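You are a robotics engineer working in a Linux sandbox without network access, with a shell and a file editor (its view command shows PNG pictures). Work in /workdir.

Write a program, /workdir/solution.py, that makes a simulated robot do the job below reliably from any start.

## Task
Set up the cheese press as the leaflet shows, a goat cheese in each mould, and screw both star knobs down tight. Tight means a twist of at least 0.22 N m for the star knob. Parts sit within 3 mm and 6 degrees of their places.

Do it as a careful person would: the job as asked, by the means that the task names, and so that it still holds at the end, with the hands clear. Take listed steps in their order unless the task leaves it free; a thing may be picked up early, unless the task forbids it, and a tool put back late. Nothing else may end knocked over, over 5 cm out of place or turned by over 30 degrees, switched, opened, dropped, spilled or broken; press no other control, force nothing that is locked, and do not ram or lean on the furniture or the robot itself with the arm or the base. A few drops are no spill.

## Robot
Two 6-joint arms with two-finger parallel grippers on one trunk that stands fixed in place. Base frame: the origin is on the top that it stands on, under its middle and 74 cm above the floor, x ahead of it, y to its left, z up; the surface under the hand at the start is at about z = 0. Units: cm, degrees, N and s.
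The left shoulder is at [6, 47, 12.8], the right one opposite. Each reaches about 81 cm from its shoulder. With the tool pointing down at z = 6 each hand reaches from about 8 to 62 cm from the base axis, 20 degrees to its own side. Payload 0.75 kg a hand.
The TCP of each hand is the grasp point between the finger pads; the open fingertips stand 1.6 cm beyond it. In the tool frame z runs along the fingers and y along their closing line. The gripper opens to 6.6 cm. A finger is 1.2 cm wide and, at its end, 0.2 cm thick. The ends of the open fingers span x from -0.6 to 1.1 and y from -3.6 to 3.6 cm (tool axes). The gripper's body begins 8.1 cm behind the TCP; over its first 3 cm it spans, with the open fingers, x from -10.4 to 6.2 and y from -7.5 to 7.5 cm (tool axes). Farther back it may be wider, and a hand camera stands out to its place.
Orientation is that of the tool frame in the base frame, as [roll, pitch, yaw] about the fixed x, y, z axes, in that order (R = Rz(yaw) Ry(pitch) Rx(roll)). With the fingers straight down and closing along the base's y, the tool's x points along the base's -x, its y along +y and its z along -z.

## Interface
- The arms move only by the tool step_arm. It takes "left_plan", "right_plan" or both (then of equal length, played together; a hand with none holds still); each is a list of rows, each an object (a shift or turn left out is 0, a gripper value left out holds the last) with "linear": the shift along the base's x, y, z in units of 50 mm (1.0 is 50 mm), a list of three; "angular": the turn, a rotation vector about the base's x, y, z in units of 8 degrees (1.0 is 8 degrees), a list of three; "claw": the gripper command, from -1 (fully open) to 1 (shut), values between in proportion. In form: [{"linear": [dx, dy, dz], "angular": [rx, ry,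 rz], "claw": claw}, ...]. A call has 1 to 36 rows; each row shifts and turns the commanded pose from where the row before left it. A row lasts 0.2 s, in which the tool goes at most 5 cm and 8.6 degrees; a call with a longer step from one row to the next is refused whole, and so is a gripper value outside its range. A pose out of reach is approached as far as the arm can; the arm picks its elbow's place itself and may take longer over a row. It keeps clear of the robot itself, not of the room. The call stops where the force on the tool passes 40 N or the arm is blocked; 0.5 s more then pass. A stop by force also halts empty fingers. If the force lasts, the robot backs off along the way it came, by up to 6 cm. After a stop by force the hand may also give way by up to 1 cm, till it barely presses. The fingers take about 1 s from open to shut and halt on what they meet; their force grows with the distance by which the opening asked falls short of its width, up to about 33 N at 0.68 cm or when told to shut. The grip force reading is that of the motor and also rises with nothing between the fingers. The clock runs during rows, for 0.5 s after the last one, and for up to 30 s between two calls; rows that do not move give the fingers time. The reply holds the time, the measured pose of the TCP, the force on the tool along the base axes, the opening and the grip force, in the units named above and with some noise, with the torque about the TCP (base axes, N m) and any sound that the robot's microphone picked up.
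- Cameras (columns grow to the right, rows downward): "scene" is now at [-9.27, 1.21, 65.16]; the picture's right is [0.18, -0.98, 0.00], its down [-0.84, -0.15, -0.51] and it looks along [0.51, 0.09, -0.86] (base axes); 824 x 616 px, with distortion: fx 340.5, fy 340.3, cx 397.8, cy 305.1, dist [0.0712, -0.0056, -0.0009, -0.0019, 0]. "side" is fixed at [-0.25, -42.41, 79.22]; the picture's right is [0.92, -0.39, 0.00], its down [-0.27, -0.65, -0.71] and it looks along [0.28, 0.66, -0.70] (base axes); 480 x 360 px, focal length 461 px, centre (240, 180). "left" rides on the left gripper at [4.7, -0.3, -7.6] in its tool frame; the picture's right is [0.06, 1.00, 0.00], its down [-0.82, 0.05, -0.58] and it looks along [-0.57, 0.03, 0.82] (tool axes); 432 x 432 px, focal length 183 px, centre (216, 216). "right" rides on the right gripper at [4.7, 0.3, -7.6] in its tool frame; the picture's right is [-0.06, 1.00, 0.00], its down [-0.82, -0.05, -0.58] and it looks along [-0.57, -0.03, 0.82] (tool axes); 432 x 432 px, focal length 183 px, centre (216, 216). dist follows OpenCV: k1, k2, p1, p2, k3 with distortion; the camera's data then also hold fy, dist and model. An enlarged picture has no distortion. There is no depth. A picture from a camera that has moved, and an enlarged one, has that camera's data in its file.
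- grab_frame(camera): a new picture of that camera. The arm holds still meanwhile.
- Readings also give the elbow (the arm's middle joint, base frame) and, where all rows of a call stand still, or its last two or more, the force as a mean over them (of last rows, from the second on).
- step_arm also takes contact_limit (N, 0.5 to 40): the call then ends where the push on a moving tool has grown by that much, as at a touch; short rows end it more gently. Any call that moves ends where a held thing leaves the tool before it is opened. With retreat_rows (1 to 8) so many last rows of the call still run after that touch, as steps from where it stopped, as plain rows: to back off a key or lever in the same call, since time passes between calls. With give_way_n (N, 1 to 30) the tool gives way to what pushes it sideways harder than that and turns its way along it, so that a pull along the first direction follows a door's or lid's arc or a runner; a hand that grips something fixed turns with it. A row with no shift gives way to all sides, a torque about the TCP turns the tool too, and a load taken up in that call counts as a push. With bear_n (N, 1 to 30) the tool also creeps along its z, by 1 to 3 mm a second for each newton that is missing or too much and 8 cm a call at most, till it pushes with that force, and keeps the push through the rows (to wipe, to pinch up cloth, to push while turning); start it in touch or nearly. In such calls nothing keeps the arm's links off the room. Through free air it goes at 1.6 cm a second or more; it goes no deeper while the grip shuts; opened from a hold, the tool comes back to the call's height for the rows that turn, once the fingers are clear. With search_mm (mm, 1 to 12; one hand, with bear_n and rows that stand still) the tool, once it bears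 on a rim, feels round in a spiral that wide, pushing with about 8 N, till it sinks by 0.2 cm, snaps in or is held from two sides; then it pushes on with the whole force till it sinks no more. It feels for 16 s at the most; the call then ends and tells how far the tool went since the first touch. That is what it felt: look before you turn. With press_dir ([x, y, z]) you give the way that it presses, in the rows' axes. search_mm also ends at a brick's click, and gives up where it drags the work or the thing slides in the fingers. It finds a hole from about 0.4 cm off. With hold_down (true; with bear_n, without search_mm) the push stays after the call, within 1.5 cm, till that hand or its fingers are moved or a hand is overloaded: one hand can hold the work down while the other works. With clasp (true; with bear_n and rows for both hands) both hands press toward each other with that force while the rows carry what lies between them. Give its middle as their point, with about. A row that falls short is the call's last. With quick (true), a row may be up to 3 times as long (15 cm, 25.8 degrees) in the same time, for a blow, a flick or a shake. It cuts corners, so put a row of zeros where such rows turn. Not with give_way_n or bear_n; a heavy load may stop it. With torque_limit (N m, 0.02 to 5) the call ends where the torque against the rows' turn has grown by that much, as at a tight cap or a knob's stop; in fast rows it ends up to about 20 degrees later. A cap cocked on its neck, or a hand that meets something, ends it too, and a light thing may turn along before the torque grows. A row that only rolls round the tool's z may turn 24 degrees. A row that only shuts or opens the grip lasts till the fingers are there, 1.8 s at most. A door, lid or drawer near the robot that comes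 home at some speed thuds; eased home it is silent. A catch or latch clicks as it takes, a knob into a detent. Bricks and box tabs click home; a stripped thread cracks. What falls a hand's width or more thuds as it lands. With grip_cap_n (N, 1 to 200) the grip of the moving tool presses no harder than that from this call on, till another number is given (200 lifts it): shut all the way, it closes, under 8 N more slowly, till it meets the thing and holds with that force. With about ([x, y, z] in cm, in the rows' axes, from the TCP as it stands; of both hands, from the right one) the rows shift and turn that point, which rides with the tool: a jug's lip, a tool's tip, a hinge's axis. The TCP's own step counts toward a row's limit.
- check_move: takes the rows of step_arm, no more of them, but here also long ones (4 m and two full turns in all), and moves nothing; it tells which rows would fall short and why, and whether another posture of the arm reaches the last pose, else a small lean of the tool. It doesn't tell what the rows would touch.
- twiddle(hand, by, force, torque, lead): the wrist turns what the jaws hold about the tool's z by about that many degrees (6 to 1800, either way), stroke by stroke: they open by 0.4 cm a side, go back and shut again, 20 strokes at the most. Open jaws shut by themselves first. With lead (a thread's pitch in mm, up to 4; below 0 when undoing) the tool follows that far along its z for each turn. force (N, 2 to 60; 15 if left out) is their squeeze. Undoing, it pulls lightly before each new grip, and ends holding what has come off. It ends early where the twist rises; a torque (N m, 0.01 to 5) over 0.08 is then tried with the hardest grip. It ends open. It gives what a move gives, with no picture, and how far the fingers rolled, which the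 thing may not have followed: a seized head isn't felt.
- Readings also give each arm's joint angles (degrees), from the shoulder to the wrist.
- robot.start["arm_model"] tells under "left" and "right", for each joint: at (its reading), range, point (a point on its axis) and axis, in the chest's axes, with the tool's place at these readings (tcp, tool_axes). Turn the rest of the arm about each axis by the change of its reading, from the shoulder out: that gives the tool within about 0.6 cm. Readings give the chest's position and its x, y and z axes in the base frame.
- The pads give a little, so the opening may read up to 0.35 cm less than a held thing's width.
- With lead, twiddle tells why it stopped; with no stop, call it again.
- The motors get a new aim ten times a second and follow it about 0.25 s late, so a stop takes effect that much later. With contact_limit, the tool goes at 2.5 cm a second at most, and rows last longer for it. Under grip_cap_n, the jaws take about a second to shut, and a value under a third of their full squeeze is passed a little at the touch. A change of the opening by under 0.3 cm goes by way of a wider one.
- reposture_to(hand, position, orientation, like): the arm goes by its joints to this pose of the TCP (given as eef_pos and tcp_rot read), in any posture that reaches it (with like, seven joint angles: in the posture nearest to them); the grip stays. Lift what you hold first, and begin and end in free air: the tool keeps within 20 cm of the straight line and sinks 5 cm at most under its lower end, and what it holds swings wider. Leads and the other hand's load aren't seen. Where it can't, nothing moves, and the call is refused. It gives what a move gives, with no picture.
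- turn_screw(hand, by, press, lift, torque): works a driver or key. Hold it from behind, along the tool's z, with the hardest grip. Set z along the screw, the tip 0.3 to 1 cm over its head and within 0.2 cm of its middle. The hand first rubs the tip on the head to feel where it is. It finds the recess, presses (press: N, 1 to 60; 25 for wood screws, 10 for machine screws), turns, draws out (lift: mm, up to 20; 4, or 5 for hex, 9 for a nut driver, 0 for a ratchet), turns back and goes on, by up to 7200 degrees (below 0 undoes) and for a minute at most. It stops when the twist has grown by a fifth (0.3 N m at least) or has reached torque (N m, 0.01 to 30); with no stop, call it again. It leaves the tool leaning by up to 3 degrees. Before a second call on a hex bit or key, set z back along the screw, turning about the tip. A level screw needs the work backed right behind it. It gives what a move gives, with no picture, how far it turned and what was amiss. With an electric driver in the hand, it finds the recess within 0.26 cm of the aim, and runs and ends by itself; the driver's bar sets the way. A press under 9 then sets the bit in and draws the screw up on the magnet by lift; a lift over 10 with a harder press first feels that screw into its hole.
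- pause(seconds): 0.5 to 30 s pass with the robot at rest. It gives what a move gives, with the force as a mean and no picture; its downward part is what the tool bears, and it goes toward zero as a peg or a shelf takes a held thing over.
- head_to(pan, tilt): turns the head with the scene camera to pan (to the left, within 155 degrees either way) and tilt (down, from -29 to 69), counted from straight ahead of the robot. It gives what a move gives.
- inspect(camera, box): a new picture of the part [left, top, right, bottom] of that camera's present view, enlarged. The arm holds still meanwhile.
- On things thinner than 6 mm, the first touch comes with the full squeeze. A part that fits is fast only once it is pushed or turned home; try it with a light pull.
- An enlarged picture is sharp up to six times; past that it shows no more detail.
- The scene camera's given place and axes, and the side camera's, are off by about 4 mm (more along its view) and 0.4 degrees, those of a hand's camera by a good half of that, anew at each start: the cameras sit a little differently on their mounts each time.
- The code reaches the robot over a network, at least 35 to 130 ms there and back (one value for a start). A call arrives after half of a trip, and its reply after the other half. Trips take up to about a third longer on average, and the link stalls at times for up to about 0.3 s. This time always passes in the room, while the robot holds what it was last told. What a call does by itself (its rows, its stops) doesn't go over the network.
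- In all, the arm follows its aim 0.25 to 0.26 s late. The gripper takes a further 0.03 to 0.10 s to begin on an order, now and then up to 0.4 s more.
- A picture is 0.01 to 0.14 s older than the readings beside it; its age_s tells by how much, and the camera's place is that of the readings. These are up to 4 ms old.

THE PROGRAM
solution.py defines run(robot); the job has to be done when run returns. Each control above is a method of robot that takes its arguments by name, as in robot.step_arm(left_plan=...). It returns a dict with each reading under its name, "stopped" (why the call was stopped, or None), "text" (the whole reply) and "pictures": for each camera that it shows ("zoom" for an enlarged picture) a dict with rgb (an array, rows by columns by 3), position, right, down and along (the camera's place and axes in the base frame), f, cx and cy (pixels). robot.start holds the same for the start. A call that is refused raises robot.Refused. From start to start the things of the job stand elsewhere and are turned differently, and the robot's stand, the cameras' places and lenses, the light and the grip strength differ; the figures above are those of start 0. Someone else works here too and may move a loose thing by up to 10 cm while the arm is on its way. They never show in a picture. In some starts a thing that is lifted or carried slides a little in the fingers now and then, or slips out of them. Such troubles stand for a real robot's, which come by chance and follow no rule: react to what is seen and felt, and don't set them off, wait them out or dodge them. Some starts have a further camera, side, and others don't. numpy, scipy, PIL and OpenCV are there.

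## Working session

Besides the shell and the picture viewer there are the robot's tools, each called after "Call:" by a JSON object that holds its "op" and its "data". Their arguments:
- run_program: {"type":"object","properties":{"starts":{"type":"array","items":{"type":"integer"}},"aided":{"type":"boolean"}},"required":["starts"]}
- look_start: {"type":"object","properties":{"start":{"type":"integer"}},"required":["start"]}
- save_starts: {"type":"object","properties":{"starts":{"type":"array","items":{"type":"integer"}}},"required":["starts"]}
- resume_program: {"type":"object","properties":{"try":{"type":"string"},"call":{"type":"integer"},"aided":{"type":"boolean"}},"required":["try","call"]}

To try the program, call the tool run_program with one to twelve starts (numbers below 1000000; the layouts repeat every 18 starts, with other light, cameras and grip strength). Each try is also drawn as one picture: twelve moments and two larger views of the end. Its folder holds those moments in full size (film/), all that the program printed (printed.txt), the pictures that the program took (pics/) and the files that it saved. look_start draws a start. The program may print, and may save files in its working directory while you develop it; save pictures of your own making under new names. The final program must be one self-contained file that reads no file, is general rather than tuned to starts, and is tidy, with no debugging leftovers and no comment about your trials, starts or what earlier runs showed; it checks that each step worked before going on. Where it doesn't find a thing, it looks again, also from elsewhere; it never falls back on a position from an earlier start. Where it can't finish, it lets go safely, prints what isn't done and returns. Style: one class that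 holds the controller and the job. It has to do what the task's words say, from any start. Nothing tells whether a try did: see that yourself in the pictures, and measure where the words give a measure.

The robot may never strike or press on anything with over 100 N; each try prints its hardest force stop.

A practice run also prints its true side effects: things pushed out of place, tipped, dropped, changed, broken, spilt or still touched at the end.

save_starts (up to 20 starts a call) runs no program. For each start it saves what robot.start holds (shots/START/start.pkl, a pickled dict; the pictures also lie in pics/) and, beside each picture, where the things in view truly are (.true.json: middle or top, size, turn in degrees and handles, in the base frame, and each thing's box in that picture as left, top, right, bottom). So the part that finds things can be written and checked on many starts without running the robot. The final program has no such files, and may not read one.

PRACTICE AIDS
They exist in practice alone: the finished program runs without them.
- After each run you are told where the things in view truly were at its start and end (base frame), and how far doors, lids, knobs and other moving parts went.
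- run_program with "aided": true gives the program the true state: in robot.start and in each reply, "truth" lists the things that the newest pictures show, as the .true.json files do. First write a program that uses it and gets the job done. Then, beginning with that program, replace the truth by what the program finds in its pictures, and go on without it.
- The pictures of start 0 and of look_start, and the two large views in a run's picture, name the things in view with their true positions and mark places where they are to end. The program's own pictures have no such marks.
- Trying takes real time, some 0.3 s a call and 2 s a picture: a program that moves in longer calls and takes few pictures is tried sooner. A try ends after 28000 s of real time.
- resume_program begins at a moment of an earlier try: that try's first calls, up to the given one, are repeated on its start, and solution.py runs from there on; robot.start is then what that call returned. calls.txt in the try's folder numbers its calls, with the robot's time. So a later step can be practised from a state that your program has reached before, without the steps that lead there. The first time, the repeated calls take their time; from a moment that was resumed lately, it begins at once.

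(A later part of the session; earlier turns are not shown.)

Call:
{"op": "run_program", "data": {"starts": [40,41,42,43,44,45,46,47,48,49,50,51]}}

```text
start 40: the program ran to its end; ended at 1967 s after 1922 calls; force stops 0; side effects: none; picture: runs/021_start40/film.png
truly, at the start (base frame, cm): press base middle [17.6, 2.6, 9.4], turned -87.0 degrees; drain plate middle [30.7, -5.6, 1.5], turned -88.0 degrees; cheese mould middle [17.7, 23.4, 2.8], turned -83.0 degrees; goat cheese middle [18.0, 35.8, 3.1], turned -91.0 degrees; follower middle [20.8, 48.4, 2.0], turned -82.0 degrees; cheese mould middle [28.9, 26.3, 2.8], turned -83.0 degrees; goat cheese middle [26.0, 35.7, 3.1], turned -91.0 degrees; follower middle [28.6, 44.8, 2.0], turned -118.0 degrees; cheese mould middle [36.5, 26.6, 2.8], turned -90.0 degrees; goat cheese middle [34.0, 35.5, 3.1], turned -91.0 degrees; follower middle [40.2, 45.2, 2.0], turned -82.0 degrees; press bar middle [46.7, 4.1, 0.8], turned -89.0 degrees; spring collar middle [38.7, -12.9, 0.4], turned -113.0 degrees; spring collar middle [39.4, 1.4, 0.4], turned -110.0 degrees; spring middle [37.2, 17.8, 1.8], turned -102.0 degrees; spring collar middle [41.2, -6.3, 0.4], turned -98.0 degrees
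truly, at the end (base frame, cm): press base middle [17.5, 2.5, 9.4], turned -89.0 degrees; drain plate middle [17.6, 2.5, 3.9], turned -89.0 degrees; cheese mould middle [17.8, -4.1, 5.5], turned -124.0 degrees; goat cheese middle [17.6, 2.4, 5.0], turned -121.0 degrees; follower middle [17.8, -4.2, 8.9], turned 163.0 degrees; cheese mould middle [17.7, 2.5, 5.5], turned -129.0 degrees; goat cheese middle [17.6, 8.8, 5.0], turned -123.0 degrees; follower middle [17.7, 2.5, 8.9], turned 169.0 degrees; cheese mould middle [17.6, 9.0, 5.5], turned -178.0 degrees; goat cheese middle [17.8, -4.3, 5.0], turned -131.0 degrees; follower middle [17.7, 8.9, 8.9], turned -141.0 degrees; press bar middle [17.5, 2.4, 11.7], turned -89.0 degrees; spring collar middle [17.6, -11.0, 12.9], turned -166.0 degrees; spring collar middle [17.4, 16.0, 17.3], turned -119.0 degrees; spring middle [17.6, -10.9, 15.1], turned -169.0 degrees; spring collar middle [17.7, -11.0, 17.3], turned -26.0 degrees

start 41: the program ran to its end; ended at 1225 s after 1213 calls; force stops 0; side effects: none; picture: runs/021_start41/film.png
truly, at the start (base frame, cm): press base middle [19.4, 1.6, 9.4], turned -83.0 degrees; drain plate middle [33.5, -1.3, 1.5], turned -88.0 degrees; cheese mould middle [17.0, 25.5, 2.8], turned -123.0 degrees; goat cheese middle [20.5, 36.0, 3.1], turned -90.0 degrees; follower middle [22.0, 46.2, 2.0], turned -88.0 degrees; cheese mould middle [28.4, 27.0, 2.8], turned -77.0 degrees; goat cheese middle [28.5, 36.0, 3.1], turned -90.0 degrees; follower middle [29.7, 45.6, 2.0], turned -88.0 degrees; cheese mould middle [35.8, 22.5, 2.8], turned -88.0 degrees; goat cheese middle [36.5, 36.0, 3.1], turned -90.0 degrees; follower middle [46.8, 42.9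, 2.0], turned -88.0 degrees; press bar middle [46.0, -2.1, 0.8], turned -89.0 degrees; spring collar middle [34.1, -20.5, 0.4], turned -120.0 degrees; spring collar middle [40.8, 3.3, 0.4], turned -90.0 degrees; spring middle [39.4, 12.7, 1.8], turned -98.0 degrees; spring collar middle [40.6, -3.5, 0.4], turned -94.0 degrees
truly, at the end (base frame, cm): press base middle [19.4, 0.7, 9.4], turned -85.0 degrees; drain plate middle [19.3, 0.8, 3.8], turned -85.0 degrees; cheese mould middle [18.8, 7.4, 5.5], turned -133.0 degrees; goat cheese middle [18.8, 7.5, 5.0], turned -99.0 degrees; follower middle [19.2, 0.8, 8.9], turned -145.0 degrees; cheese mould middle [19.8, -5.7, 5.5], turned -74.0 degrees; goat cheese middle [19.7, -5.5, 5.0], turned -130.0 degrees; follower middle [19.7, -5.7, 8.9], turned -158.0 degrees; cheese mould middle [19.2, 0.7, 5.5], turned -99.0 degrees; goat cheese middle [19.1, 0.7, 5.0], turned -134.0 degrees; follower middle [18.8, 7.5, 8.9], turned -135.0 degrees; press bar middle [19.3, 0.8, 11.7], turned -85.0 degrees; spring collar middle [20.5, -12.6, 12.9], turned -60.0 degrees; spring collar middle [18.2, 14.2, 17.3], turned -101.0 degrees; spring middle [18.2, 14.2, 15.1], turned -138.0 degrees; spring collar middle [20.5, -12.7, 17.3], turned -59.0 degrees

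start 42: the program ran to its end; ended at 1294 s after 1265 calls; force stops 0; side effects: none; picture: runs/021_start42/film.png
truly, at the start (base frame, cm): press base middle [17.4, 5.9, 9.4], turned -89.0 degrees; drain plate middle [32.9, 2.3, 1.5], turned -100.0 degrees; cheese mould middle [18.2, 26.3, 2.8], turned -87.0 degrees; goat cheese middle [20.6, 35.2, 3.1], turned -88.0 degrees; follower middle [19.4, 44.6, 2.0], turned -109.0 degrees; cheese mould middle [29.2, 26.1, 2.8], turned -84.0 degrees; goat cheese middle [28.6, 35.4, 3.1], turned -88.0 degrees; follower middle [28.5, 45.4, 2.0], turned -113.0 degrees; cheese mould middle [36.5, 26.6, 2.8], turned -90.0 degrees; goat cheese middle [36.6, 35.6, 3.1], turned -88.0 degrees; follower middle [47.6, 41.1, 2.0], turned -103.0 degrees; press bar middle [46.1, -0.6, 0.8], turned -90.0 degrees; spring collar middle [34.5, -20.8, 0.4], turned -65.0 degrees; spring collar middle [40.9, 2.5, 0.4], turned -90.0 degrees; spring middle [40.5, 15.4, 1.8], turned -94.0 degrees; spring collar middle [40.8, -5.4, 0.4], turned -88.0 degrees
truly, at the end (base frame, cm): press base middle [17.9, 6.0, 9.4], turned -88.0 degrees; drain plate middle [17.9, 6.1, 3.9], turned -88.0 degrees; cheese mould middle [17.7, 12.7, 5.5], turned -85.0 degrees; goat cheese middle [17.8, 5.9, 5.0], turned -117.0 degrees; follower middle [17.7, 12.7, 8.9], turned -168.0 degrees; cheese mould middle [18.2, -0.4, 5.5], turned -96.0 degrees; goat cheese middle [18.2, -0.4, 5.0], turned -128.0 degrees; follower middle [18.2, -0.4, 8.9], turned 160.0 degrees; cheese mould middle [17.9, 6.1, 5.5], turned -118.0 degrees; goat cheese middle [17.7, 12.7, 5.0], turned -134.0 degrees; follower middle [17.9, 6.1, 8.9], turned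 -176.0 degrees; press bar middle [18.0, 6.1, 11.7], turned -88.0 degrees; spring collar middle [18.4, -7.6, 12.9], turned -20.0 degrees; spring collar middle [17.4, 19.4, 17.3], turned -120.0 degrees; spring middle [18.4, -7.6, 15.1], turned -154.0 degrees; spring collar middle [18.4, -7.6, 17.3], turned -56.0 degrees

start 43: the program ran to its end; ended at 1176 s after 1184 calls; force stops 0; side effects: none; picture: runs/021_start43/film.png
truly, at the start (base frame, cm): press base middle [18.1, 4.7, 9.4], turned -103.0 degrees; drain plate middle [33.2, 1.6, 1.5], turned -95.0 degrees; cheese mould middle [14.7, 26.8, 2.8], turned -104.0 degrees; goat cheese middle [24.2, 35.5, 3.1], turned -87.0 degrees; follower middle [14.8, 35.8, 2.0], turned -77.0 degrees; cheese mould middle [29.1, 26.3, 2.8], turned -93.0 degrees; goat cheese middle [32.2, 35.9, 3.1], turned -87.0 degrees; follower middle [20.5, 47.0, 2.0], turned -90.0 degrees; cheese mould middle [39.8, 26.3, 2.8], turned -98.0 degrees; goat cheese middle [40.2, 36.4, 3.1], turned -87.0 degrees; follower middle [36.3, 46.6, 2.0], turned -76.0 degrees; press bar middle [47.0, 4.5, 0.8], turned -90.0 degrees; spring collar middle [39.3, -15.7, 0.4], turned -73.0 degrees; spring collar middle [40.5, 3.2, 0.4], turned -86.0 degrees; spring middle [36.8, 17.4, 1.8], turned -119.0 degrees; spring collar middle [41.5, -6.1, 0.4], turned -78.0 degrees
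truly, at the end (base frame, cm): press base middle [17.9, 4.5, 9.4], turned -104.0 degrees; drain plate middle [18.0, 4.5, 3.9], turned -104.0 degrees; cheese mould middle [19.7, 10.9, 5.5], turned -88.0 degrees; goat cheese middle [16.5, -1.8, 5.0], turned -129.0 degrees; follower middle [19.7, 10.9, 8.9], turned -108.0 degrees; cheese mould middle [18.1, 4.6, 5.5], turned -121.0 degrees; goat cheese middle [19.5, 10.8, 5.0], turned -130.0 degrees; follower middle [18.1, 4.6, 8.9], turned -166.0 degrees; cheese mould middle [16.5, -1.9, 5.5], turned -128.0 degrees; goat cheese middle [18.1, 4.7, 5.0], turned -148.0 degrees; follower middle [16.5, -1.8, 8.9], turned -150.0 degrees; press bar middle [17.9, 4.5, 11.7], turned -104.0 degrees; spring collar middle [14.7, -8.6, 12.9], turned -39.0 degrees; spring collar middle [21.2, 17.7, 17.3], turned -131.0 degrees; spring middle [21.2, 17.5, 15.1], turned -129.0 degrees; spring collar middle [14.7, -8.6, 17.3], turned -32.0 degrees

start 44: the program ran to its end; ended at 1338 s after 1250 calls; force stops 0; side effects: none; picture: runs/021_start44/film.png
truly, at the start (base frame, cm): press base middle [16.9, 3.4, 9.4], turned -74.0 degrees; drain plate middle [33.0, 0.2, 1.5], turned -94.0 degrees; cheese mould middle [16.7, 26.0, 2.8], turned -65.0 degrees; goat cheese middle [19.0, 36.3, 3.1], turned -89.0 degrees; follower middle [20.3, 46.6, 2.0], turned -64.0 degrees; cheese mould middle [25.5, 26.5, 2.8], turned -69.0 degrees; goat cheese middle [27.0, 36.5, 3.1], turned -89.0 degrees; follower middle [28.7, 45.3, 2.0], turned -94.0 degrees; cheese mould middle [34.4, 26.5, 2.8], turned -97.0 degrees; goat cheese middle [35.0, 36.7, 3.1], turned -89.0 degrees; follower middle [37.0, 49.8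, 2.0], turned -118.0 degrees; press bar middle [46.5, -0.2, 0.8], turned -91.0 degrees; spring collar middle [29.6, -21.0, 0.4], turned -103.0 degrees; spring collar middle [40.2, 3.6, 0.4], turned -81.0 degrees; spring middle [39.6, 15.4, 1.8], turned -123.0 degrees; spring collar middle [40.7, -1.5, 0.4], turned -90.0 degrees
truly, at the end (base frame, cm): press base middle [16.9, 3.9, 9.4], turned -75.0 degrees; drain plate middle [16.8, 4.0, 3.8], turned -75.0 degrees; cheese mould middle [16.8, 4.1, 5.5], turned -110.0 degrees; goat cheese middle [15.0, 10.4, 5.0], turned -149.0 degrees; follower middle [15.1, 10.4, 8.9], turned -139.0 degrees; cheese mould middle [18.5, -2.3, 5.5], turned -143.0 degrees; goat cheese middle [16.9, 4.1, 5.0], turned -131.0 degrees; follower middle [18.6, -2.3, 8.9], turned -170.0 degrees; cheese mould middle [15.1, 10.4, 5.5], turned -173.0 degrees; goat cheese middle [18.6, -2.2, 5.0], turned -148.0 degrees; follower middle [16.8, 4.2, 8.9], turned 167.0 degrees; press bar middle [16.8, 4.0, 11.7], turned -75.0 degrees; spring collar middle [20.4, -9.1, 12.9], turned -46.0 degrees; spring collar middle [13.6, 17.0, 17.3], turned -140.0 degrees; spring middle [20.3, -9.0, 15.1], turned -163.0 degrees; spring collar middle [20.3, -9.2, 17.3], turned -68.0 degrees

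start 45: the program ran to its end; ended at 1249 s after 1239 calls; force stops 0; side effects: none; picture: runs/021_start45/film.png
truly, at the start (base frame, cm): press base middle [20.5, 5.4, 9.4], turned -95.0 degrees; drain plate middle [33.2, -2.2, 1.5], turned -92.0 degrees; cheese mould middle [8.6, 15.8, 2.8], turned -107.0 degrees; goat cheese middle [19.1, 36.0, 3.1], turned -89.0 degrees; follower middle [19.7, 49.9, 2.0], turned -103.0 degrees; cheese mould middle [26.9, 26.1, 2.8], turned -93.0 degrees; goat cheese middle [27.1, 36.2, 3.1], turned -89.0 degrees; follower middle [28.7, 47.9, 2.0], turned -86.0 degrees; cheese mould middle [35.8, 25.7, 2.8], turned -80.0 degrees; goat cheese middle [35.1, 36.4, 3.1], turned -89.0 degrees; follower middle [46.1, 41.9, 2.0], turned -109.0 degrees; press bar middle [47.0, 0.0, 0.8], turned -93.0 degrees; spring collar middle [37.5, -16.8, 0.4], turned -60.0 degrees; spring collar middle [40.7, 3.8, 0.4], turned -94.0 degrees; spring middle [38.4, 14.2, 1.8], turned -90.0 degrees; spring collar middle [40.1, -1.5, 0.4], turned -84.0 degrees
truly, at the end (base frame, cm): press base middle [20.7, 5.5, 9.4], turned -95.0 degrees; drain plate middle [20.7, 5.5, 3.8], turned -95.0 degrees; cheese mould middle [21.3, 12.1, 5.5], turned -82.0 degrees; goat cheese middle [20.0, -1.0, 5.0], turned -123.0 degrees; follower middle [20.2, -1.1, 8.9], turned -92.0 degrees; cheese mould middle [20.2, -1.0, 5.5], turned -126.0 degrees; goat cheese middle [21.3, 12.2, 5.0], turned -124.0 degrees; follower middle [21.2, 12.0, 8.9], turned -151.0 degrees; cheese mould middle [20.7, 5.6, 5.5], turned -108.0 degrees; goat cheese middle [20.5, 5.6, 5.0], turned -132.0 degrees; follower middle [20.6, 5.5, 8.9], turned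 171.0 degrees; press bar middle [20.7, 5.5, 11.7], turned -95.0 degrees; spring collar middle [19.5, -8.0, 12.9], turned -43.0 degrees; spring collar middle [21.9, 19.0, 17.3], turned -130.0 degrees; spring middle [19.6, -8.1, 15.1], turned -75.0 degrees; spring collar middle [19.6, -8.1, 17.3], turned -45.0 degrees

start 46: the program ran to its end; ended at 1329 s after 1301 calls; force stops 0; side effects: none; picture: runs/021_start46/film.png
truly, at the start (base frame, cm): press base middle [20.0, 4.7, 9.4], turned -98.0 degrees; drain plate middle [34.1, 0.3, 1.5], turned -91.0 degrees; cheese mould middle [16.1, 25.5, 2.8], turned -86.0 degrees; goat cheese middle [21.3, 36.7, 3.1], turned -91.0 degrees; follower middle [10.4, 35.1, 2.0], turned -76.0 degrees; cheese mould middle [26.9, 25.7, 2.8], turned -82.0 degrees; goat cheese middle [29.3, 36.6, 3.1], turned -91.0 degrees; follower middle [28.1, 45.4, 2.0], turned -73.0 degrees; cheese mould middle [35.4, 25.3, 2.8], turned -111.0 degrees; goat cheese middle [37.3, 36.4, 3.1], turned -91.0 degrees; follower middle [37.8, 49.0, 2.0], turned -118.0 degrees; press bar middle [47.5, 3.3, 0.8], turned -90.0 degrees; spring collar middle [34.9, -20.0, 0.4], turned -82.0 degrees; spring collar middle [42.3, 3.6, 0.4], turned -100.0 degrees; spring middle [43.1, 14.6, 1.8], turned -76.0 degrees; spring collar middle [29.7, -16.1, 0.4], turned -122.0 degrees
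truly, at the end (base frame, cm): press base middle [19.3, 4.6, 9.4], turned -95.0 degrees; drain plate middle [19.3, 4.6, 3.9], turned -95.0 degrees; cheese mould middle [19.3, 4.7, 5.5], turned -59.0 degrees; goat cheese middle [19.3, 4.8, 5.0], turned -124.0 degrees; follower middle [19.9, 11.1, 8.9], turned -65.0 degrees; cheese mould middle [19.9, 11.2, 5.5], turned -78.0 degrees; goat cheese middle [19.9, 11.3, 5.0], turned -125.0 degrees; follower middle [18.6, -2.0, 8.9], turned -154.0 degrees; cheese mould middle [18.7, -2.0, 5.5], turned -124.0 degrees; goat cheese middle [18.7, -2.0, 5.0], turned -158.0 degrees; follower middle [19.3, 4.6, 8.9], turned -178.0 degrees; press bar middle [19.3, 4.5, 11.7], turned -95.0 degrees; spring collar middle [18.2, -8.9, 12.9], turned -27.0 degrees; spring collar middle [20.5, 18.1, 12.9], turned -151.0 degrees; spring middle [18.1, -9.0, 15.1], turned -73.0 degrees; spring collar middle [18.1, -8.9, 17.3], turned -128.0 degrees

start 47: the program ran to its end; ended at 154 s after 95 calls; force stops 0; side effects: none; picture: runs/021_start47/film.png
truly, at the start (base frame, cm): press base middle [19.4, 4.1, 9.4], turned -96.0 degrees; drain plate middle [34.5, -4.1, 1.5], turned -91.0 degrees; cheese mould middle [12.8, 25.0, 2.8], turned -87.0 degrees; goat cheese middle [20.0, 36.0, 3.1], turned -92.0 degrees; follower middle [18.6, 47.3, 2.0], turned -121.0 degrees; cheese mould middle [28.8, 25.1, 2.8], turned -83.0 degrees; goat cheese middle [28.0, 35.7, 3.1], turned -92.0 degrees; follower middle [30.1, 47.8, 2.0], turned -91.0 degrees; cheese mould middle [36.8, 24.9, 2.8], turned -106.0 degrees; goat cheese middle [36.0, 35.5, 3.1], turned -92.0 degrees; follower middle [45.4, 39.7, 2.0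], turned -77.0 degrees; press bar middle [47.0, 4.5, 0.8], turned -90.0 degrees; spring collar middle [27.9, -22.7, 0.4], turned -98.0 degrees; spring collar middle [42.0, 2.9, 0.4], turned -93.0 degrees; spring middle [36.2, 15.0, 1.8], turned -99.0 degrees; spring collar middle [42.0, -2.1, 0.4], turned -74.0 degrees
truly, at the end (base frame, cm): press base middle [19.4, 4.1, 9.4], turned -96.0 degrees; drain plate middle [28.1, 0.5, 1.5], turned -96.0 degrees; cheese mould middle [12.8, 25.0, 2.8], turned -87.0 degrees; goat cheese middle [20.0, 36.0, 3.1], turned -92.0 degrees; follower middle [18.6, 47.3, 2.0], turned -121.0 degrees; cheese mould middle [28.8, 25.1, 2.8], turned -83.0 degrees; goat cheese middle [28.0, 35.7, 3.1], turned -92.0 degrees; follower middle [30.1, 47.8, 2.0], turned -91.0 degrees; cheese mould middle [36.8, 24.9, 2.8], turned -106.0 degrees; goat cheese middle [36.0, 35.5, 3.1], turned -92.0 degrees; follower middle [45.4, 39.7, 2.0], turned -77.0 degrees; press bar middle [47.0, 4.5, 0.8], turned -90.0 degrees; spring collar middle [27.9, -22.7, 0.4], turned -98.0 degrees; spring collar middle [42.0, 2.9, 0.4], turned -93.0 degrees; spring middle [36.2, 15.0, 1.8], turned -99.0 degrees; spring collar middle [42.0, -2.1, 0.4], turned -74.0 degrees

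start 48: the program ran to its end; ended at 1262 s after 1254 calls; force stops 0; side effects: none; picture: runs/021_start48/film.png
truly, at the start (base frame, cm): press base middle [21.7, 2.9, 9.4], turned -94.0 degrees; drain plate middle [34.2, -0.4, 1.5], turned -88.0 degrees; cheese mould middle [6.1, 15.6, 2.8], turned -127.0 degrees; goat cheese middle [24.9, 35.5, 3.1], turned -91.0 degrees; follower middle [19.9, 49.3, 2.0], turned -98.0 degrees; cheese mould middle [29.0, 24.9, 2.8], turned -76.0 degrees; goat cheese middle [32.9, 35.4, 3.1], turned -91.0 degrees; follower middle [27.4, 44.7, 2.0], turned -71.0 degrees; cheese mould middle [37.7, 26.4, 2.8], turned -83.0 degrees; goat cheese middle [40.9, 35.2, 3.1], turned -91.0 degrees; follower middle [41.4, 46.9, 2.0], turned -115.0 degrees; press bar middle [45.9, 3.8, 0.8], turned -90.0 degrees; spring collar middle [37.7, -14.7, 0.4], turned -81.0 degrees; spring collar middle [40.8, 3.8, 0.4], turned -90.0 degrees; spring middle [40.8, 13.7, 1.8], turned -91.0 degrees; spring collar middle [40.7, -1.2, 0.4], turned -92.0 degrees
truly, at the end (base frame, cm): press base middle [20.9, 3.3, 9.4], turned -95.0 degrees; drain plate middle [20.9, 3.3, 3.8], turned -95.0 degrees; cheese mould middle [20.3, -3.3, 5.5], turned -88.0 degrees; goat cheese middle [20.3, -3.5, 5.0], turned -141.0 degrees; follower middle [21.5, 10.1, 8.9], turned -174.0 degrees; cheese mould middle [20.9, 3.4, 5.5], turned -98.0 degrees; goat cheese middle [21.5, 10.0, 5.0], turned -124.0 degrees; follower middle [20.9, 3.5, 8.9], turned -122.0 degrees; cheese mould middle [21.6, 10.0, 5.5], turned -115.0 degrees; goat cheese middle [21.0, 3.5, 5.0], turned -144.0 degrees; follower middle [20.3, -3.3, 8.9], turned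 166.0 degrees; press bar middle [21.0, 3.2, 11.7], turned -95.0 degrees; spring collar middle [19.8, -10.1, 12.9], turned -44.0 degrees; spring collar middle [22.0, 16.8, 17.3], turned -111.0 degrees; spring middle [19.9, -10.2, 15.1], turned -65.0 degrees; spring collar middle [19.9, -10.2, 17.3], turned -71.0 degrees

start 49: the program ran to its end; ended at 1200 s after 1174 calls; force stops 0; side effects: none; picture: runs/021_start49/film.png
truly, at the start (base frame, cm): press base middle [17.8, 5.7, 9.4], turned -94.0 degrees; drain plate middle [31.1, -4.6, 1.5], turned -84.0 degrees; cheese mould middle [14.5, 27.6, 2.8], turned -93.0 degrees; goat cheese middle [21.7, 36.6, 3.1], turned -91.0 degrees; follower middle [19.1, 49.1, 2.0], turned -125.0 degrees; cheese mould middle [23.7, 26.4, 2.8], turned -92.0 degrees; goat cheese middle [29.7, 36.4, 3.1], turned -91.0 degrees; follower middle [30.0, 46.7, 2.0], turned -87.0 degrees; cheese mould middle [35.6, 25.2, 2.8], turned -92.0 degrees; goat cheese middle [37.7, 36.2, 3.1], turned -91.0 degrees; follower middle [38.9, 46.2, 2.0], turned -74.0 degrees; press bar middle [47.0, 4.5, 0.8], turned -90.0 degrees; spring collar middle [41.4, -11.9, 0.4], turned -93.0 degrees; spring collar middle [39.6, 1.5, 0.4], turned -97.0 degrees; spring middle [31.1, 11.7, 1.8], turned -114.0 degrees; spring collar middle [41.6, -3.9, 0.4], turned -83.0 degrees
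truly, at the end (base frame, cm): press base middle [18.2, 5.8, 9.4], turned -93.0 degrees; drain plate middle [18.3, 5.8, 3.9], turned -93.0 degrees; cheese mould middle [18.8, 12.4, 5.5], turned -129.0 degrees; goat cheese middle [17.9, -0.7, 5.0], turned -140.0 degrees; follower middle [18.8, 12.5, 8.9], turned 157.0 degrees; cheese mould middle [18.2, 5.9, 5.5], turned -81.0 degrees; goat cheese middle [18.8, 12.4, 5.0], turned -124.0 degrees; follower middle [17.9, -0.8, 8.9], turned -163.0 degrees; cheese mould middle [17.9, -0.7, 5.5], turned -112.0 degrees; goat cheese middle [18.3, 6.0, 5.0], turned -156.0 degrees; follower middle [18.2, 5.9, 8.9], turned -154.0 degrees; press bar middle [18.2, 5.7, 11.7], turned -93.0 degrees; spring collar middle [17.6, -7.7, 12.9], turned -52.0 degrees; spring collar middle [18.9, 19.4, 17.3], turned -117.0 degrees; spring middle [18.9, 19.2, 15.1], turned -117.0 degrees; spring collar middle [17.5, -7.7, 17.3], turned -72.0 degrees

start 50: the program ran to its end; ended at 1254 s after 1185 calls; force stops 0; side effects: none; picture: runs/021_start50/film.png
truly, at the start (base frame, cm): press base middle [21.9, 1.3, 9.4], turned -87.0 degrees; drain plate middle [33.6, -1.4, 1.5], turned -86.0 degrees; cheese mould middle [10.9, 25.5, 2.8], turned -115.0 degrees; goat cheese middle [15.0, 36.4, 3.1], turned -90.0 degrees; follower middle [20.6, 49.2, 2.0], turned -66.0 degrees; cheese mould middle [20.2, 22.4, 2.8], turned -98.0 degrees; goat cheese middle [23.0, 36.3, 3.1], turned -90.0 degrees; follower middle [28.9, 46.9, 2.0], turned -120.0 degrees; cheese mould middle [35.1, 25.5, 2.8], turned -86.0 degrees; goat cheese middle [31.0, 36.3, 3.1], turned -90.0 degrees; follower middle [42.8, 47.6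, 2.0], turned -121.0 degrees; press bar middle [46.3, 4.0, 0.8], turned -87.0 degrees; spring collar middle [31.6, -19.2, 0.4], turned -119.0 degrees; spring collar middle [40.7, 1.2, 0.4], turned -87.0 degrees; spring middle [38.9, 14.8, 1.8], turned -86.0 degrees; spring collar middle [40.7, -6.3, 0.4], turned -84.0 degrees
truly, at the end (base frame, cm): press base middle [22.1, 1.5, 9.4], turned -88.0 degrees; drain plate middle [22.2, 1.4, 3.8], turned -88.0 degrees; cheese mould middle [22.1, 7.9, 5.5], turned -101.0 degrees; goat cheese middle [22.4, -5.2, 5.0], turned 4.0 degrees; follower middle [22.5, -5.2, 8.9], turned -33.0 degrees; cheese mould middle [22.5, -5.2, 5.5], turned -154.0 degrees; goat cheese middle [22.1, 7.9, 5.0], turned -114.0 degrees; follower middle [22.2, 1.3, 8.9], turned -162.0 degrees; cheese mould middle [22.2, 1.4, 5.5], turned -114.0 degrees; goat cheese middle [22.2, 1.6, 5.0], turned -145.0 degrees; follower middle [22.1, 7.9, 8.9], turned -178.0 degrees; press bar middle [22.1, 1.4, 11.7], turned -88.0 degrees; spring collar middle [22.6, -12.1, 12.9], turned -40.0 degrees; spring collar middle [21.6, 15.0, 17.3], turned -81.0 degrees; spring middle [22.6, -12.1, 15.1], turned -111.0 degrees; spring collar middle [22.6, -12.1, 17.3], turned -35.0 degrees

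start 51: the program ran to its end; ended at 1171 s after 1162 calls; force stops 0; side effects: none; picture: runs/021_start51/film.png
truly, at the start (base frame, cm): press base middle [20.2, 5.6, 9.4], turned -82.0 degrees; drain plate middle [34.1, -1.0, 1.5], turned -93.0 degrees; cheese mould middle [20.7, 27.0, 2.8], turned -86.0 degrees; goat cheese middle [17.2, 35.9, 3.1], turned -90.0 degrees; follower middle [21.6, 50.0, 2.0], turned -78.0 degrees; cheese mould middle [28.2, 27.3, 2.8], turned -95.0 degrees; goat cheese middle [25.2, 36.0, 3.1], turned -90.0 degrees; follower middle [29.9, 45.3, 2.0], turned -107.0 degrees; cheese mould middle [38.6, 25.8, 2.8], turned -93.0 degrees; goat cheese middle [33.2, 36.0, 3.1], turned -90.0 degrees; follower middle [37.1, 49.2, 2.0], turned -70.0 degrees; press bar middle [45.7, 4.3, 0.8], turned -90.0 degrees; spring collar middle [35.1, -16.9, 0.4], turned -91.0 degrees; spring collar middle [40.9, 2.5, 0.4], turned -90.0 degrees; spring middle [41.0, 13.7, 1.8], turned -99.0 degrees; spring collar middle [40.9, -3.4, 0.4], turned -93.0 degrees
truly, at the end (base frame, cm): press base middle [19.7, 5.6, 9.4], turned -84.0 degrees; drain plate middle [19.6, 5.7, 3.8], turned -84.0 degrees; cheese mould middle [18.8, 12.3, 5.5], turned -80.0 degrees; goat cheese middle [19.4, 5.8, 5.0], turned -114.0 degrees; follower middle [19.5, 5.7, 8.9], turned -162.0 degrees; cheese mould middle [19.5, 5.7, 5.5], turned -118.0 degrees; goat cheese middle [20.4, -0.9, 5.0], turned -122.0 degrees; follower middle [20.3, -0.8, 8.9], turned -175.0 degrees; cheese mould middle [20.2, -0.8, 5.5], turned -103.0 degrees; goat cheese middle [18.7, 12.5, 5.0], turned -132.0 degrees; follower middle [18.8, 12.3, 8.9], turned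 -126.0 degrees; press bar middle [19.6, 5.7, 11.7], turned -84.0 degrees; spring collar middle [21.2, -7.7, 12.9], turned -39.0 degrees; spring collar middle [18.1, 19.1, 17.3], turned -85.0 degrees; spring middle [21.1, -7.9, 15.1], turned -122.0 degrees; spring collar middle [21.1, -7.8, 17.3], turned -87.0 degrees
```

```bash
cd /workdir; cp -r src src_021; for s in 40 41 42 43 44 45 46 47 48 49 50 51; do echo "== $s"; grep -E 'probe|turned |MISHAP|Trace|Error|END|Not done|lay aside|BLOCKED|knob (left|right) turns.* [12]$' runs/021_start$s/log.txt | cut -c1-130 | uniq -f2 | head -40; done
```

```text
== 40
 407  388   BLOCKED follower (0, 0, 0) z 0.6 left 0.40
 549  499   BLOCKED collar (0, 0, 0) z 0.4 left 2.60
 567  512   BLOCKED collar (0, 0, 0) z 5.2 left 0.81
 582  522   BLOCKED collar (0, 0.13, 0) z 5.2 left 0.88
 595  530   BLOCKED collar (0, -0.13, 0) z 5.2 left 0.85
 610  540   BLOCKED collar (0.13, 0, 0.4) z 5.2 left 0.85
 642  560   BLOCKED collar (-0.13, 0, -0.4) z 0.4 left 2.70
 643  562 MISHAP the collar did not go into its place
 645  566 lay aside collar [ 24. -20.] ['0.5', '0.1', '0.0', '0.0', '0.0', '0.0', '0.0', '0.0', '0.0', '0.0']
 699  614   BLOCKED collar (0, 0, 0) z 2.8 left 2.61
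 771  675   BLOCKED collar (0, 0, 0) z 5.2 left 0.72
 775  678 MISHAP the collar has turned in the fingers
Trouble: the collar has turned in the fingers.
 777  682 lay aside collar [12. 25.] ['0.0', '0.0', '0.0', '0.0', '0.0', '0.2', '0.0', '0.0', '0.0', '0.0']
 793  696 MISHAP the collar does not sit in its place
 832  742   BLOCKED collar (0, 0, 0) z 5.2 left 0.47
 837  746 MISHAP the collar has turned in the fingers
Trouble: the collar has turned in the fingers.
 839  750 lay aside collar [12. 25.] ['0.0', '0.0', '0.0', '0.0', '0.0', '0.0', '0.0', '0.0', '0.0', '0.0']
 853  762 MISHAP the collar does not sit in its place
 859  776 MISHAP no collar can be brought to its place
 898  822   BLOCKED collar (0, 0, 0) z 5.2 left 0.57
 902  825 MISHAP the collar has turned in the fingers
Trouble: the collar has turned in the fingers.
 904  829 lay aside collar [12. 25.] ['0.0', '0.0', '0.0', '0.0', '0.0', '0.0', '0.0', '0.0', '0.0', '0.4']
 923  846 MISHAP the collar does not sit in its place
 929  861 MISHAP no collar can be brought to its place
1093 1022 MISHAP the spring has slipped out of the fingers
1310 1249   probe right 0.45 90 [-0.04  0.43 -0.13] rim 0.20
1323 1259   probe right 0 0 [ 0.02 -0.06 -0.12] rim -0.13
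1337 1270   probe right 0.18 180 [-0.26  0.02 -0.4 ] rim -0.12
1340 1275   turned True depth 0.41
1389 1336   probe left 0.45 90 [-0.07  0.42  0.15] rim 0.20
1396 1342   probe left 0 0 [-0.03 -0.02  0.16] rim 0.15
1405 1349   probe left 0.18 180 [-0.23 -0.01  0.16] rim 0.16
1414 1356   probe left 0.18 120 [-0.21  0.06  0.17] rim 0.16
1423 1363   probe left 0.18 240 [-0.07 -0.19  0.16] rim 0.16
1431 1369   probe left 0.18 0 [ 0.16 -0.04  0.15] rim 0.16
1443 1378   probe left 0.18 60 [-0.01  0.14  0.15] rim 0.16
1456 1388   probe left 0.18 300 [ 0.07 -0.13  0.13] rim 0.15
== 41
 458  448   BLOCKED bar (0, 0, 0) z 6.8 left 0.44
 491  468   BLOCKED bar (0, 0, 0) z 2.0 left 2.82
 520  489   BLOCKED bar (0, 0.13, 0) z 4.4 left 0.43
 963  897   probe right 0.45 90 [ 0.02  0.46 -0.11] rim 0.20
 973  905   probe right 0 0 [-0.03 -0.05 -0.1 ] rim -0.11
 983  913   probe right 0.18 180 [-0.24  0.05 -0.4 ] rim -0.11
 986  919   turned True depth 0.39
1034  979   probe left 0.45 90 [-0.12  0.37  0.25] rim 0.20
1043  986   probe left 0 0 [-0.1   0.02 -0.02] rim 0.25
1046  992   turned True depth 0.34
1168 1163   knob right turns 5.72 1
1188 1186   knob left turns 5.89 1
1189 1187   knob right turns 5.73 2
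1205 1202   knob left turns 5.90 2
END 1213 1225.0
== 42
 572  544   BLOCKED collar (0, 0, 0) z 0.4 left 2.61
 587  556   BLOCKED collar (0, 0, 0) z 5.2 left 0.79
 605  569   BLOCKED collar (0, 0.13, 0) z 5.2 left 0.75
1006  949   probe right 0.45 90 [-0.03  0.36  0.34] rim 0.20
1021  961   probe right 0 0 [-0.02 -0.06  0.07] rim 0.34
1024  967   turned True depth 0.38
1071 1028   probe left 0.45 90 [-0.11  0.45  0.14] rim 0.20
1078 1033   probe left 0 0 [-0.    0.01  0.16] rim 0.14
1089 1042   probe left 0.18 180 [-0.17  0.04 -0.13] rim 0.15
1092 1048   turned True depth 0.33
1234 1244   knob left turns 6.23 1
1235 1246   knob right turns 6.02 1
1256 1268   knob left turns 6.24 2
1257 1270   knob right turns 6.06 2
END 1265 1294.2
== 43
 362  327   BLOCKED follower (0, 0, 0) z 0.2 left 0.35
 937  847   probe right 0.45 90 [-0.07  0.44  0.22] rim 0.20
 947  855   probe right 0 0 [-0.02 -0.01 -0.06] rim 0.22
 950  860   turned True depth 0.37
1002  924   probe left 0.45 90 [-0.03  0.43  0.24] rim 0.20
1017  936   probe left 0 0 [-0.08  0.05 -0.06] rim 0.24
1020  942   turned True depth 0.36
1156 1128   knob left turns 6.29 1
1157 1131   knob right turns 6.02 1
1175 1150   knob left turns 6.33 2
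1176 1153   knob right turns 6.06 2
END 1184 1176.0
== 44
  18   27 MISHAP the plate is not where it was
 492  523   BLOCKED bar (0, 0, 0) z 4.4 left 0.35
 529  549   BLOCKED bar (0, 0, 0) z 2.0 left 2.72
 557  570   BLOCKED bar (0, 0.13, 0) z 4.4 left 0.33
 638  639   BLOCKED collar (0, 0, 0) z 0.4 left 2.61
1019 1012   probe right 0.45 90 [-0.06  0.46  0.32] rim 0.20
1030 1021   probe right 0 0 [-0.03 -0.02  0.05] rim 0.32
1033 1027   turned True depth 0.37
1079 1089   probe left 0.45 90 [-0.02  0.4   0.16] rim 0.20
1089 1097   probe left 0 0 [-0.08  0.04 -0.12] rim 0.16
1092 1103   turned True depth 0.40
1221 1290   knob left turns 5.84 1
1222 1294   knob right turns 6.06 1
1241 1312   knob left turns 5.84 2
1242 1313   knob right turns 6.07 2
END 1250 1337.8
== 45
 142  143 MISHAP the mould is not where it was
 358  348   BLOCKED follower (0, 0, 0) z 0.6 left 0.62
 503  479   BLOCKED bar (0, 0, 0) z 6.8 left 0.34
 547  507   BLOCKED bar (0, 0, 0) z 0.4 left 0.46
 655  607   BLOCKED collar (0, 0, 0) z 0.4 left 2.73
 998  920   probe right 0.45 90 [-0.01  0.42  0.13] rim 0.20
1007  928   probe right 0 0 [-0.15 -0.01 -0.19] rim 0.13
1010  933   turned True depth 0.39
1061  996   probe left 0.45 90 [-0.04  0.49  0.09] rim 0.20
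1074 1007   probe left 0 0 [-0.03 -0.01 -0.2 ] rim 0.09
1078 1014   turned True depth 0.38
1193 1178   knob right turns 5.61 1
1211 1202   knob left turns 6.32 1
1212 1204   knob right turns 5.62 2
1231 1224   knob left turns 6.35 2
END 1239 1249.3
== 46
 288  278 MISHAP the cheese has slipped out of the fingers
 521  500   BLOCKED bar (0, 0, 0) z 2.0 left 0.95
 556  524   BLOCKED bar (0, 0, 0) z 2.0 left 2.69
1012  948 MISHAP the fingers did not get down beside the knob
1052  992   probe right 0.45 90 [-0.05  0.47  0.1 ] rim 0.20
1060  998   probe right 0 0 [-0.01 -0.14  0.07] rim 0.10
1070 1006   probe right 0.18 180 [-0.18 -0.   -0.18] rim 0.08
1073 1012   turned True depth 0.55
1117 1072   probe left 0.45 90 [-0.01  0.41  0.23] rim 0.20
1127 1080   probe left 0 0 [-0.13  0.07 -0.01] rim 0.23
1130 1086   turned True depth 0.35
1271 1280   knob left turns 6.30 1
1272 1282   knob right turns 6.01 1
1292 1303   knob left turns 6.32 2
1293 1305   knob right turns 6.04 2
END 1301 1328.8
== 47
  35   40 MISHAP the plate has slipped out of the fingers
  42   54 MISHAP no plate can be brought to its place
Not done: a plate is not in its place.
Not done: a mould is not in its place.
Not done: a cheese is not in its place.
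Not done: a follower is not in its place.
Not done: a bar is not in its place.
Not done: a collar is not in its place.
Not done: a spring is not in its place.
Not done: a collar is not in its place.
Not done: a knob is not in its place.
Not done: a knob is not tight.
END 95 153.5
== 48
 351  338   BLOCKED follower (0, 0, 0) z 0.6 left 0.44
 368  349   BLOCKED follower (0, 0, 0) z 0.2 left 0.33
 514  482   BLOCKED bar (0, 0, 0) z 2.0 left 0.81
 549  506   BLOCKED bar (0, 0, 0) z 2.0 left 2.71
1003  928   probe right 0.45 90 [0.04 0.37 0.13] rim 0.20
1014  936   probe right 0 0 [-0.06  0.01 -0.17] rim 0.13
1017  942   turned True depth 0.38
1065 1005   probe left 0.45 90 [-0.05  0.37  0.03] rim 0.20
1078 1015   probe left 0 0 [-0.07  0.06 -0.22] rim 0.03
1081 1021   turned True depth 0.31
1224 1215   knob left turns 5.84 1
1225 1218   knob right turns 6.03 1
1245 1236   knob left turns 5.85 2
1246 1238   knob right turns 6.05 2
END 1254 1261.6
== 49
 484  446   BLOCKED bar (0, 0, 0) z 0.1 left 0.80
 618  571 MISHAP the spring has slipped out of the fingers
 923  868   probe right 0.45 90 [-0.    0.43  0.3 ] rim 0.20
 935  877   probe right 0 0 [-0.11 -0.1  -0.01] rim 0.30
 938  883   turned True depth 0.38
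 985  943   probe left 0.45 90 [-0.01  0.36  0.25] rim 0.20
 999  954   probe left 0 0 [-0.    0.07 -0.03] rim 0.25
1002  959   turned True depth 0.35
1145 1152   knob left turns 6.16 1
1146 1156   knob right turns 6.02 1
1165 1174   knob left turns 6.17 2
1166 1176   knob right turns 6.05 2
END 1174 1200.2
== 50
 932  910   probe right 0.45 90 [-0.05  0.47 -0.07] rim 0.20
 944  920   probe right 0 0 [-0.08  0.11 -0.36] rim -0.07
 947  926   turned True depth 0.42
1004  994   probe left 0.45 90 [-0.04  0.47  0.16] rim 0.20
1016 1003   probe left 0 0 [-0.06  0.03 -0.12] rim 0.16
1019 1009   turned True depth 0.36
1140 1183   knob right turns 5.65 1
1157 1208   knob left turns 6.30 1
1158 1209   knob right turns 5.65 2
1177 1229   knob left turns 6.32 2
END 1185 1253.6
== 51
 703  645 MISHAP the spring is not where it was
 914  850   probe right 0.45 90 [-0.    0.45  0.32] rim 0.20
 926  860   probe right 0 0 [-0.06  0.05  0.06] rim 0.32
 929  865   turned True depth 0.37
 982  930   probe left 0.45 90 [-0.02  0.37  0.16] rim 0.20
 994  939   probe left 0 0 [-0.09  0.01 -0.1 ] rim 0.16
 997  944   turned True depth 0.35
1112 1108   knob right turns 5.74 1
1131 1128   knob left turns 5.85 1
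1132 1130   knob right turns 5.75 2
1154 1149   knob left turns 5.86 2
END 1162 1170.7
```

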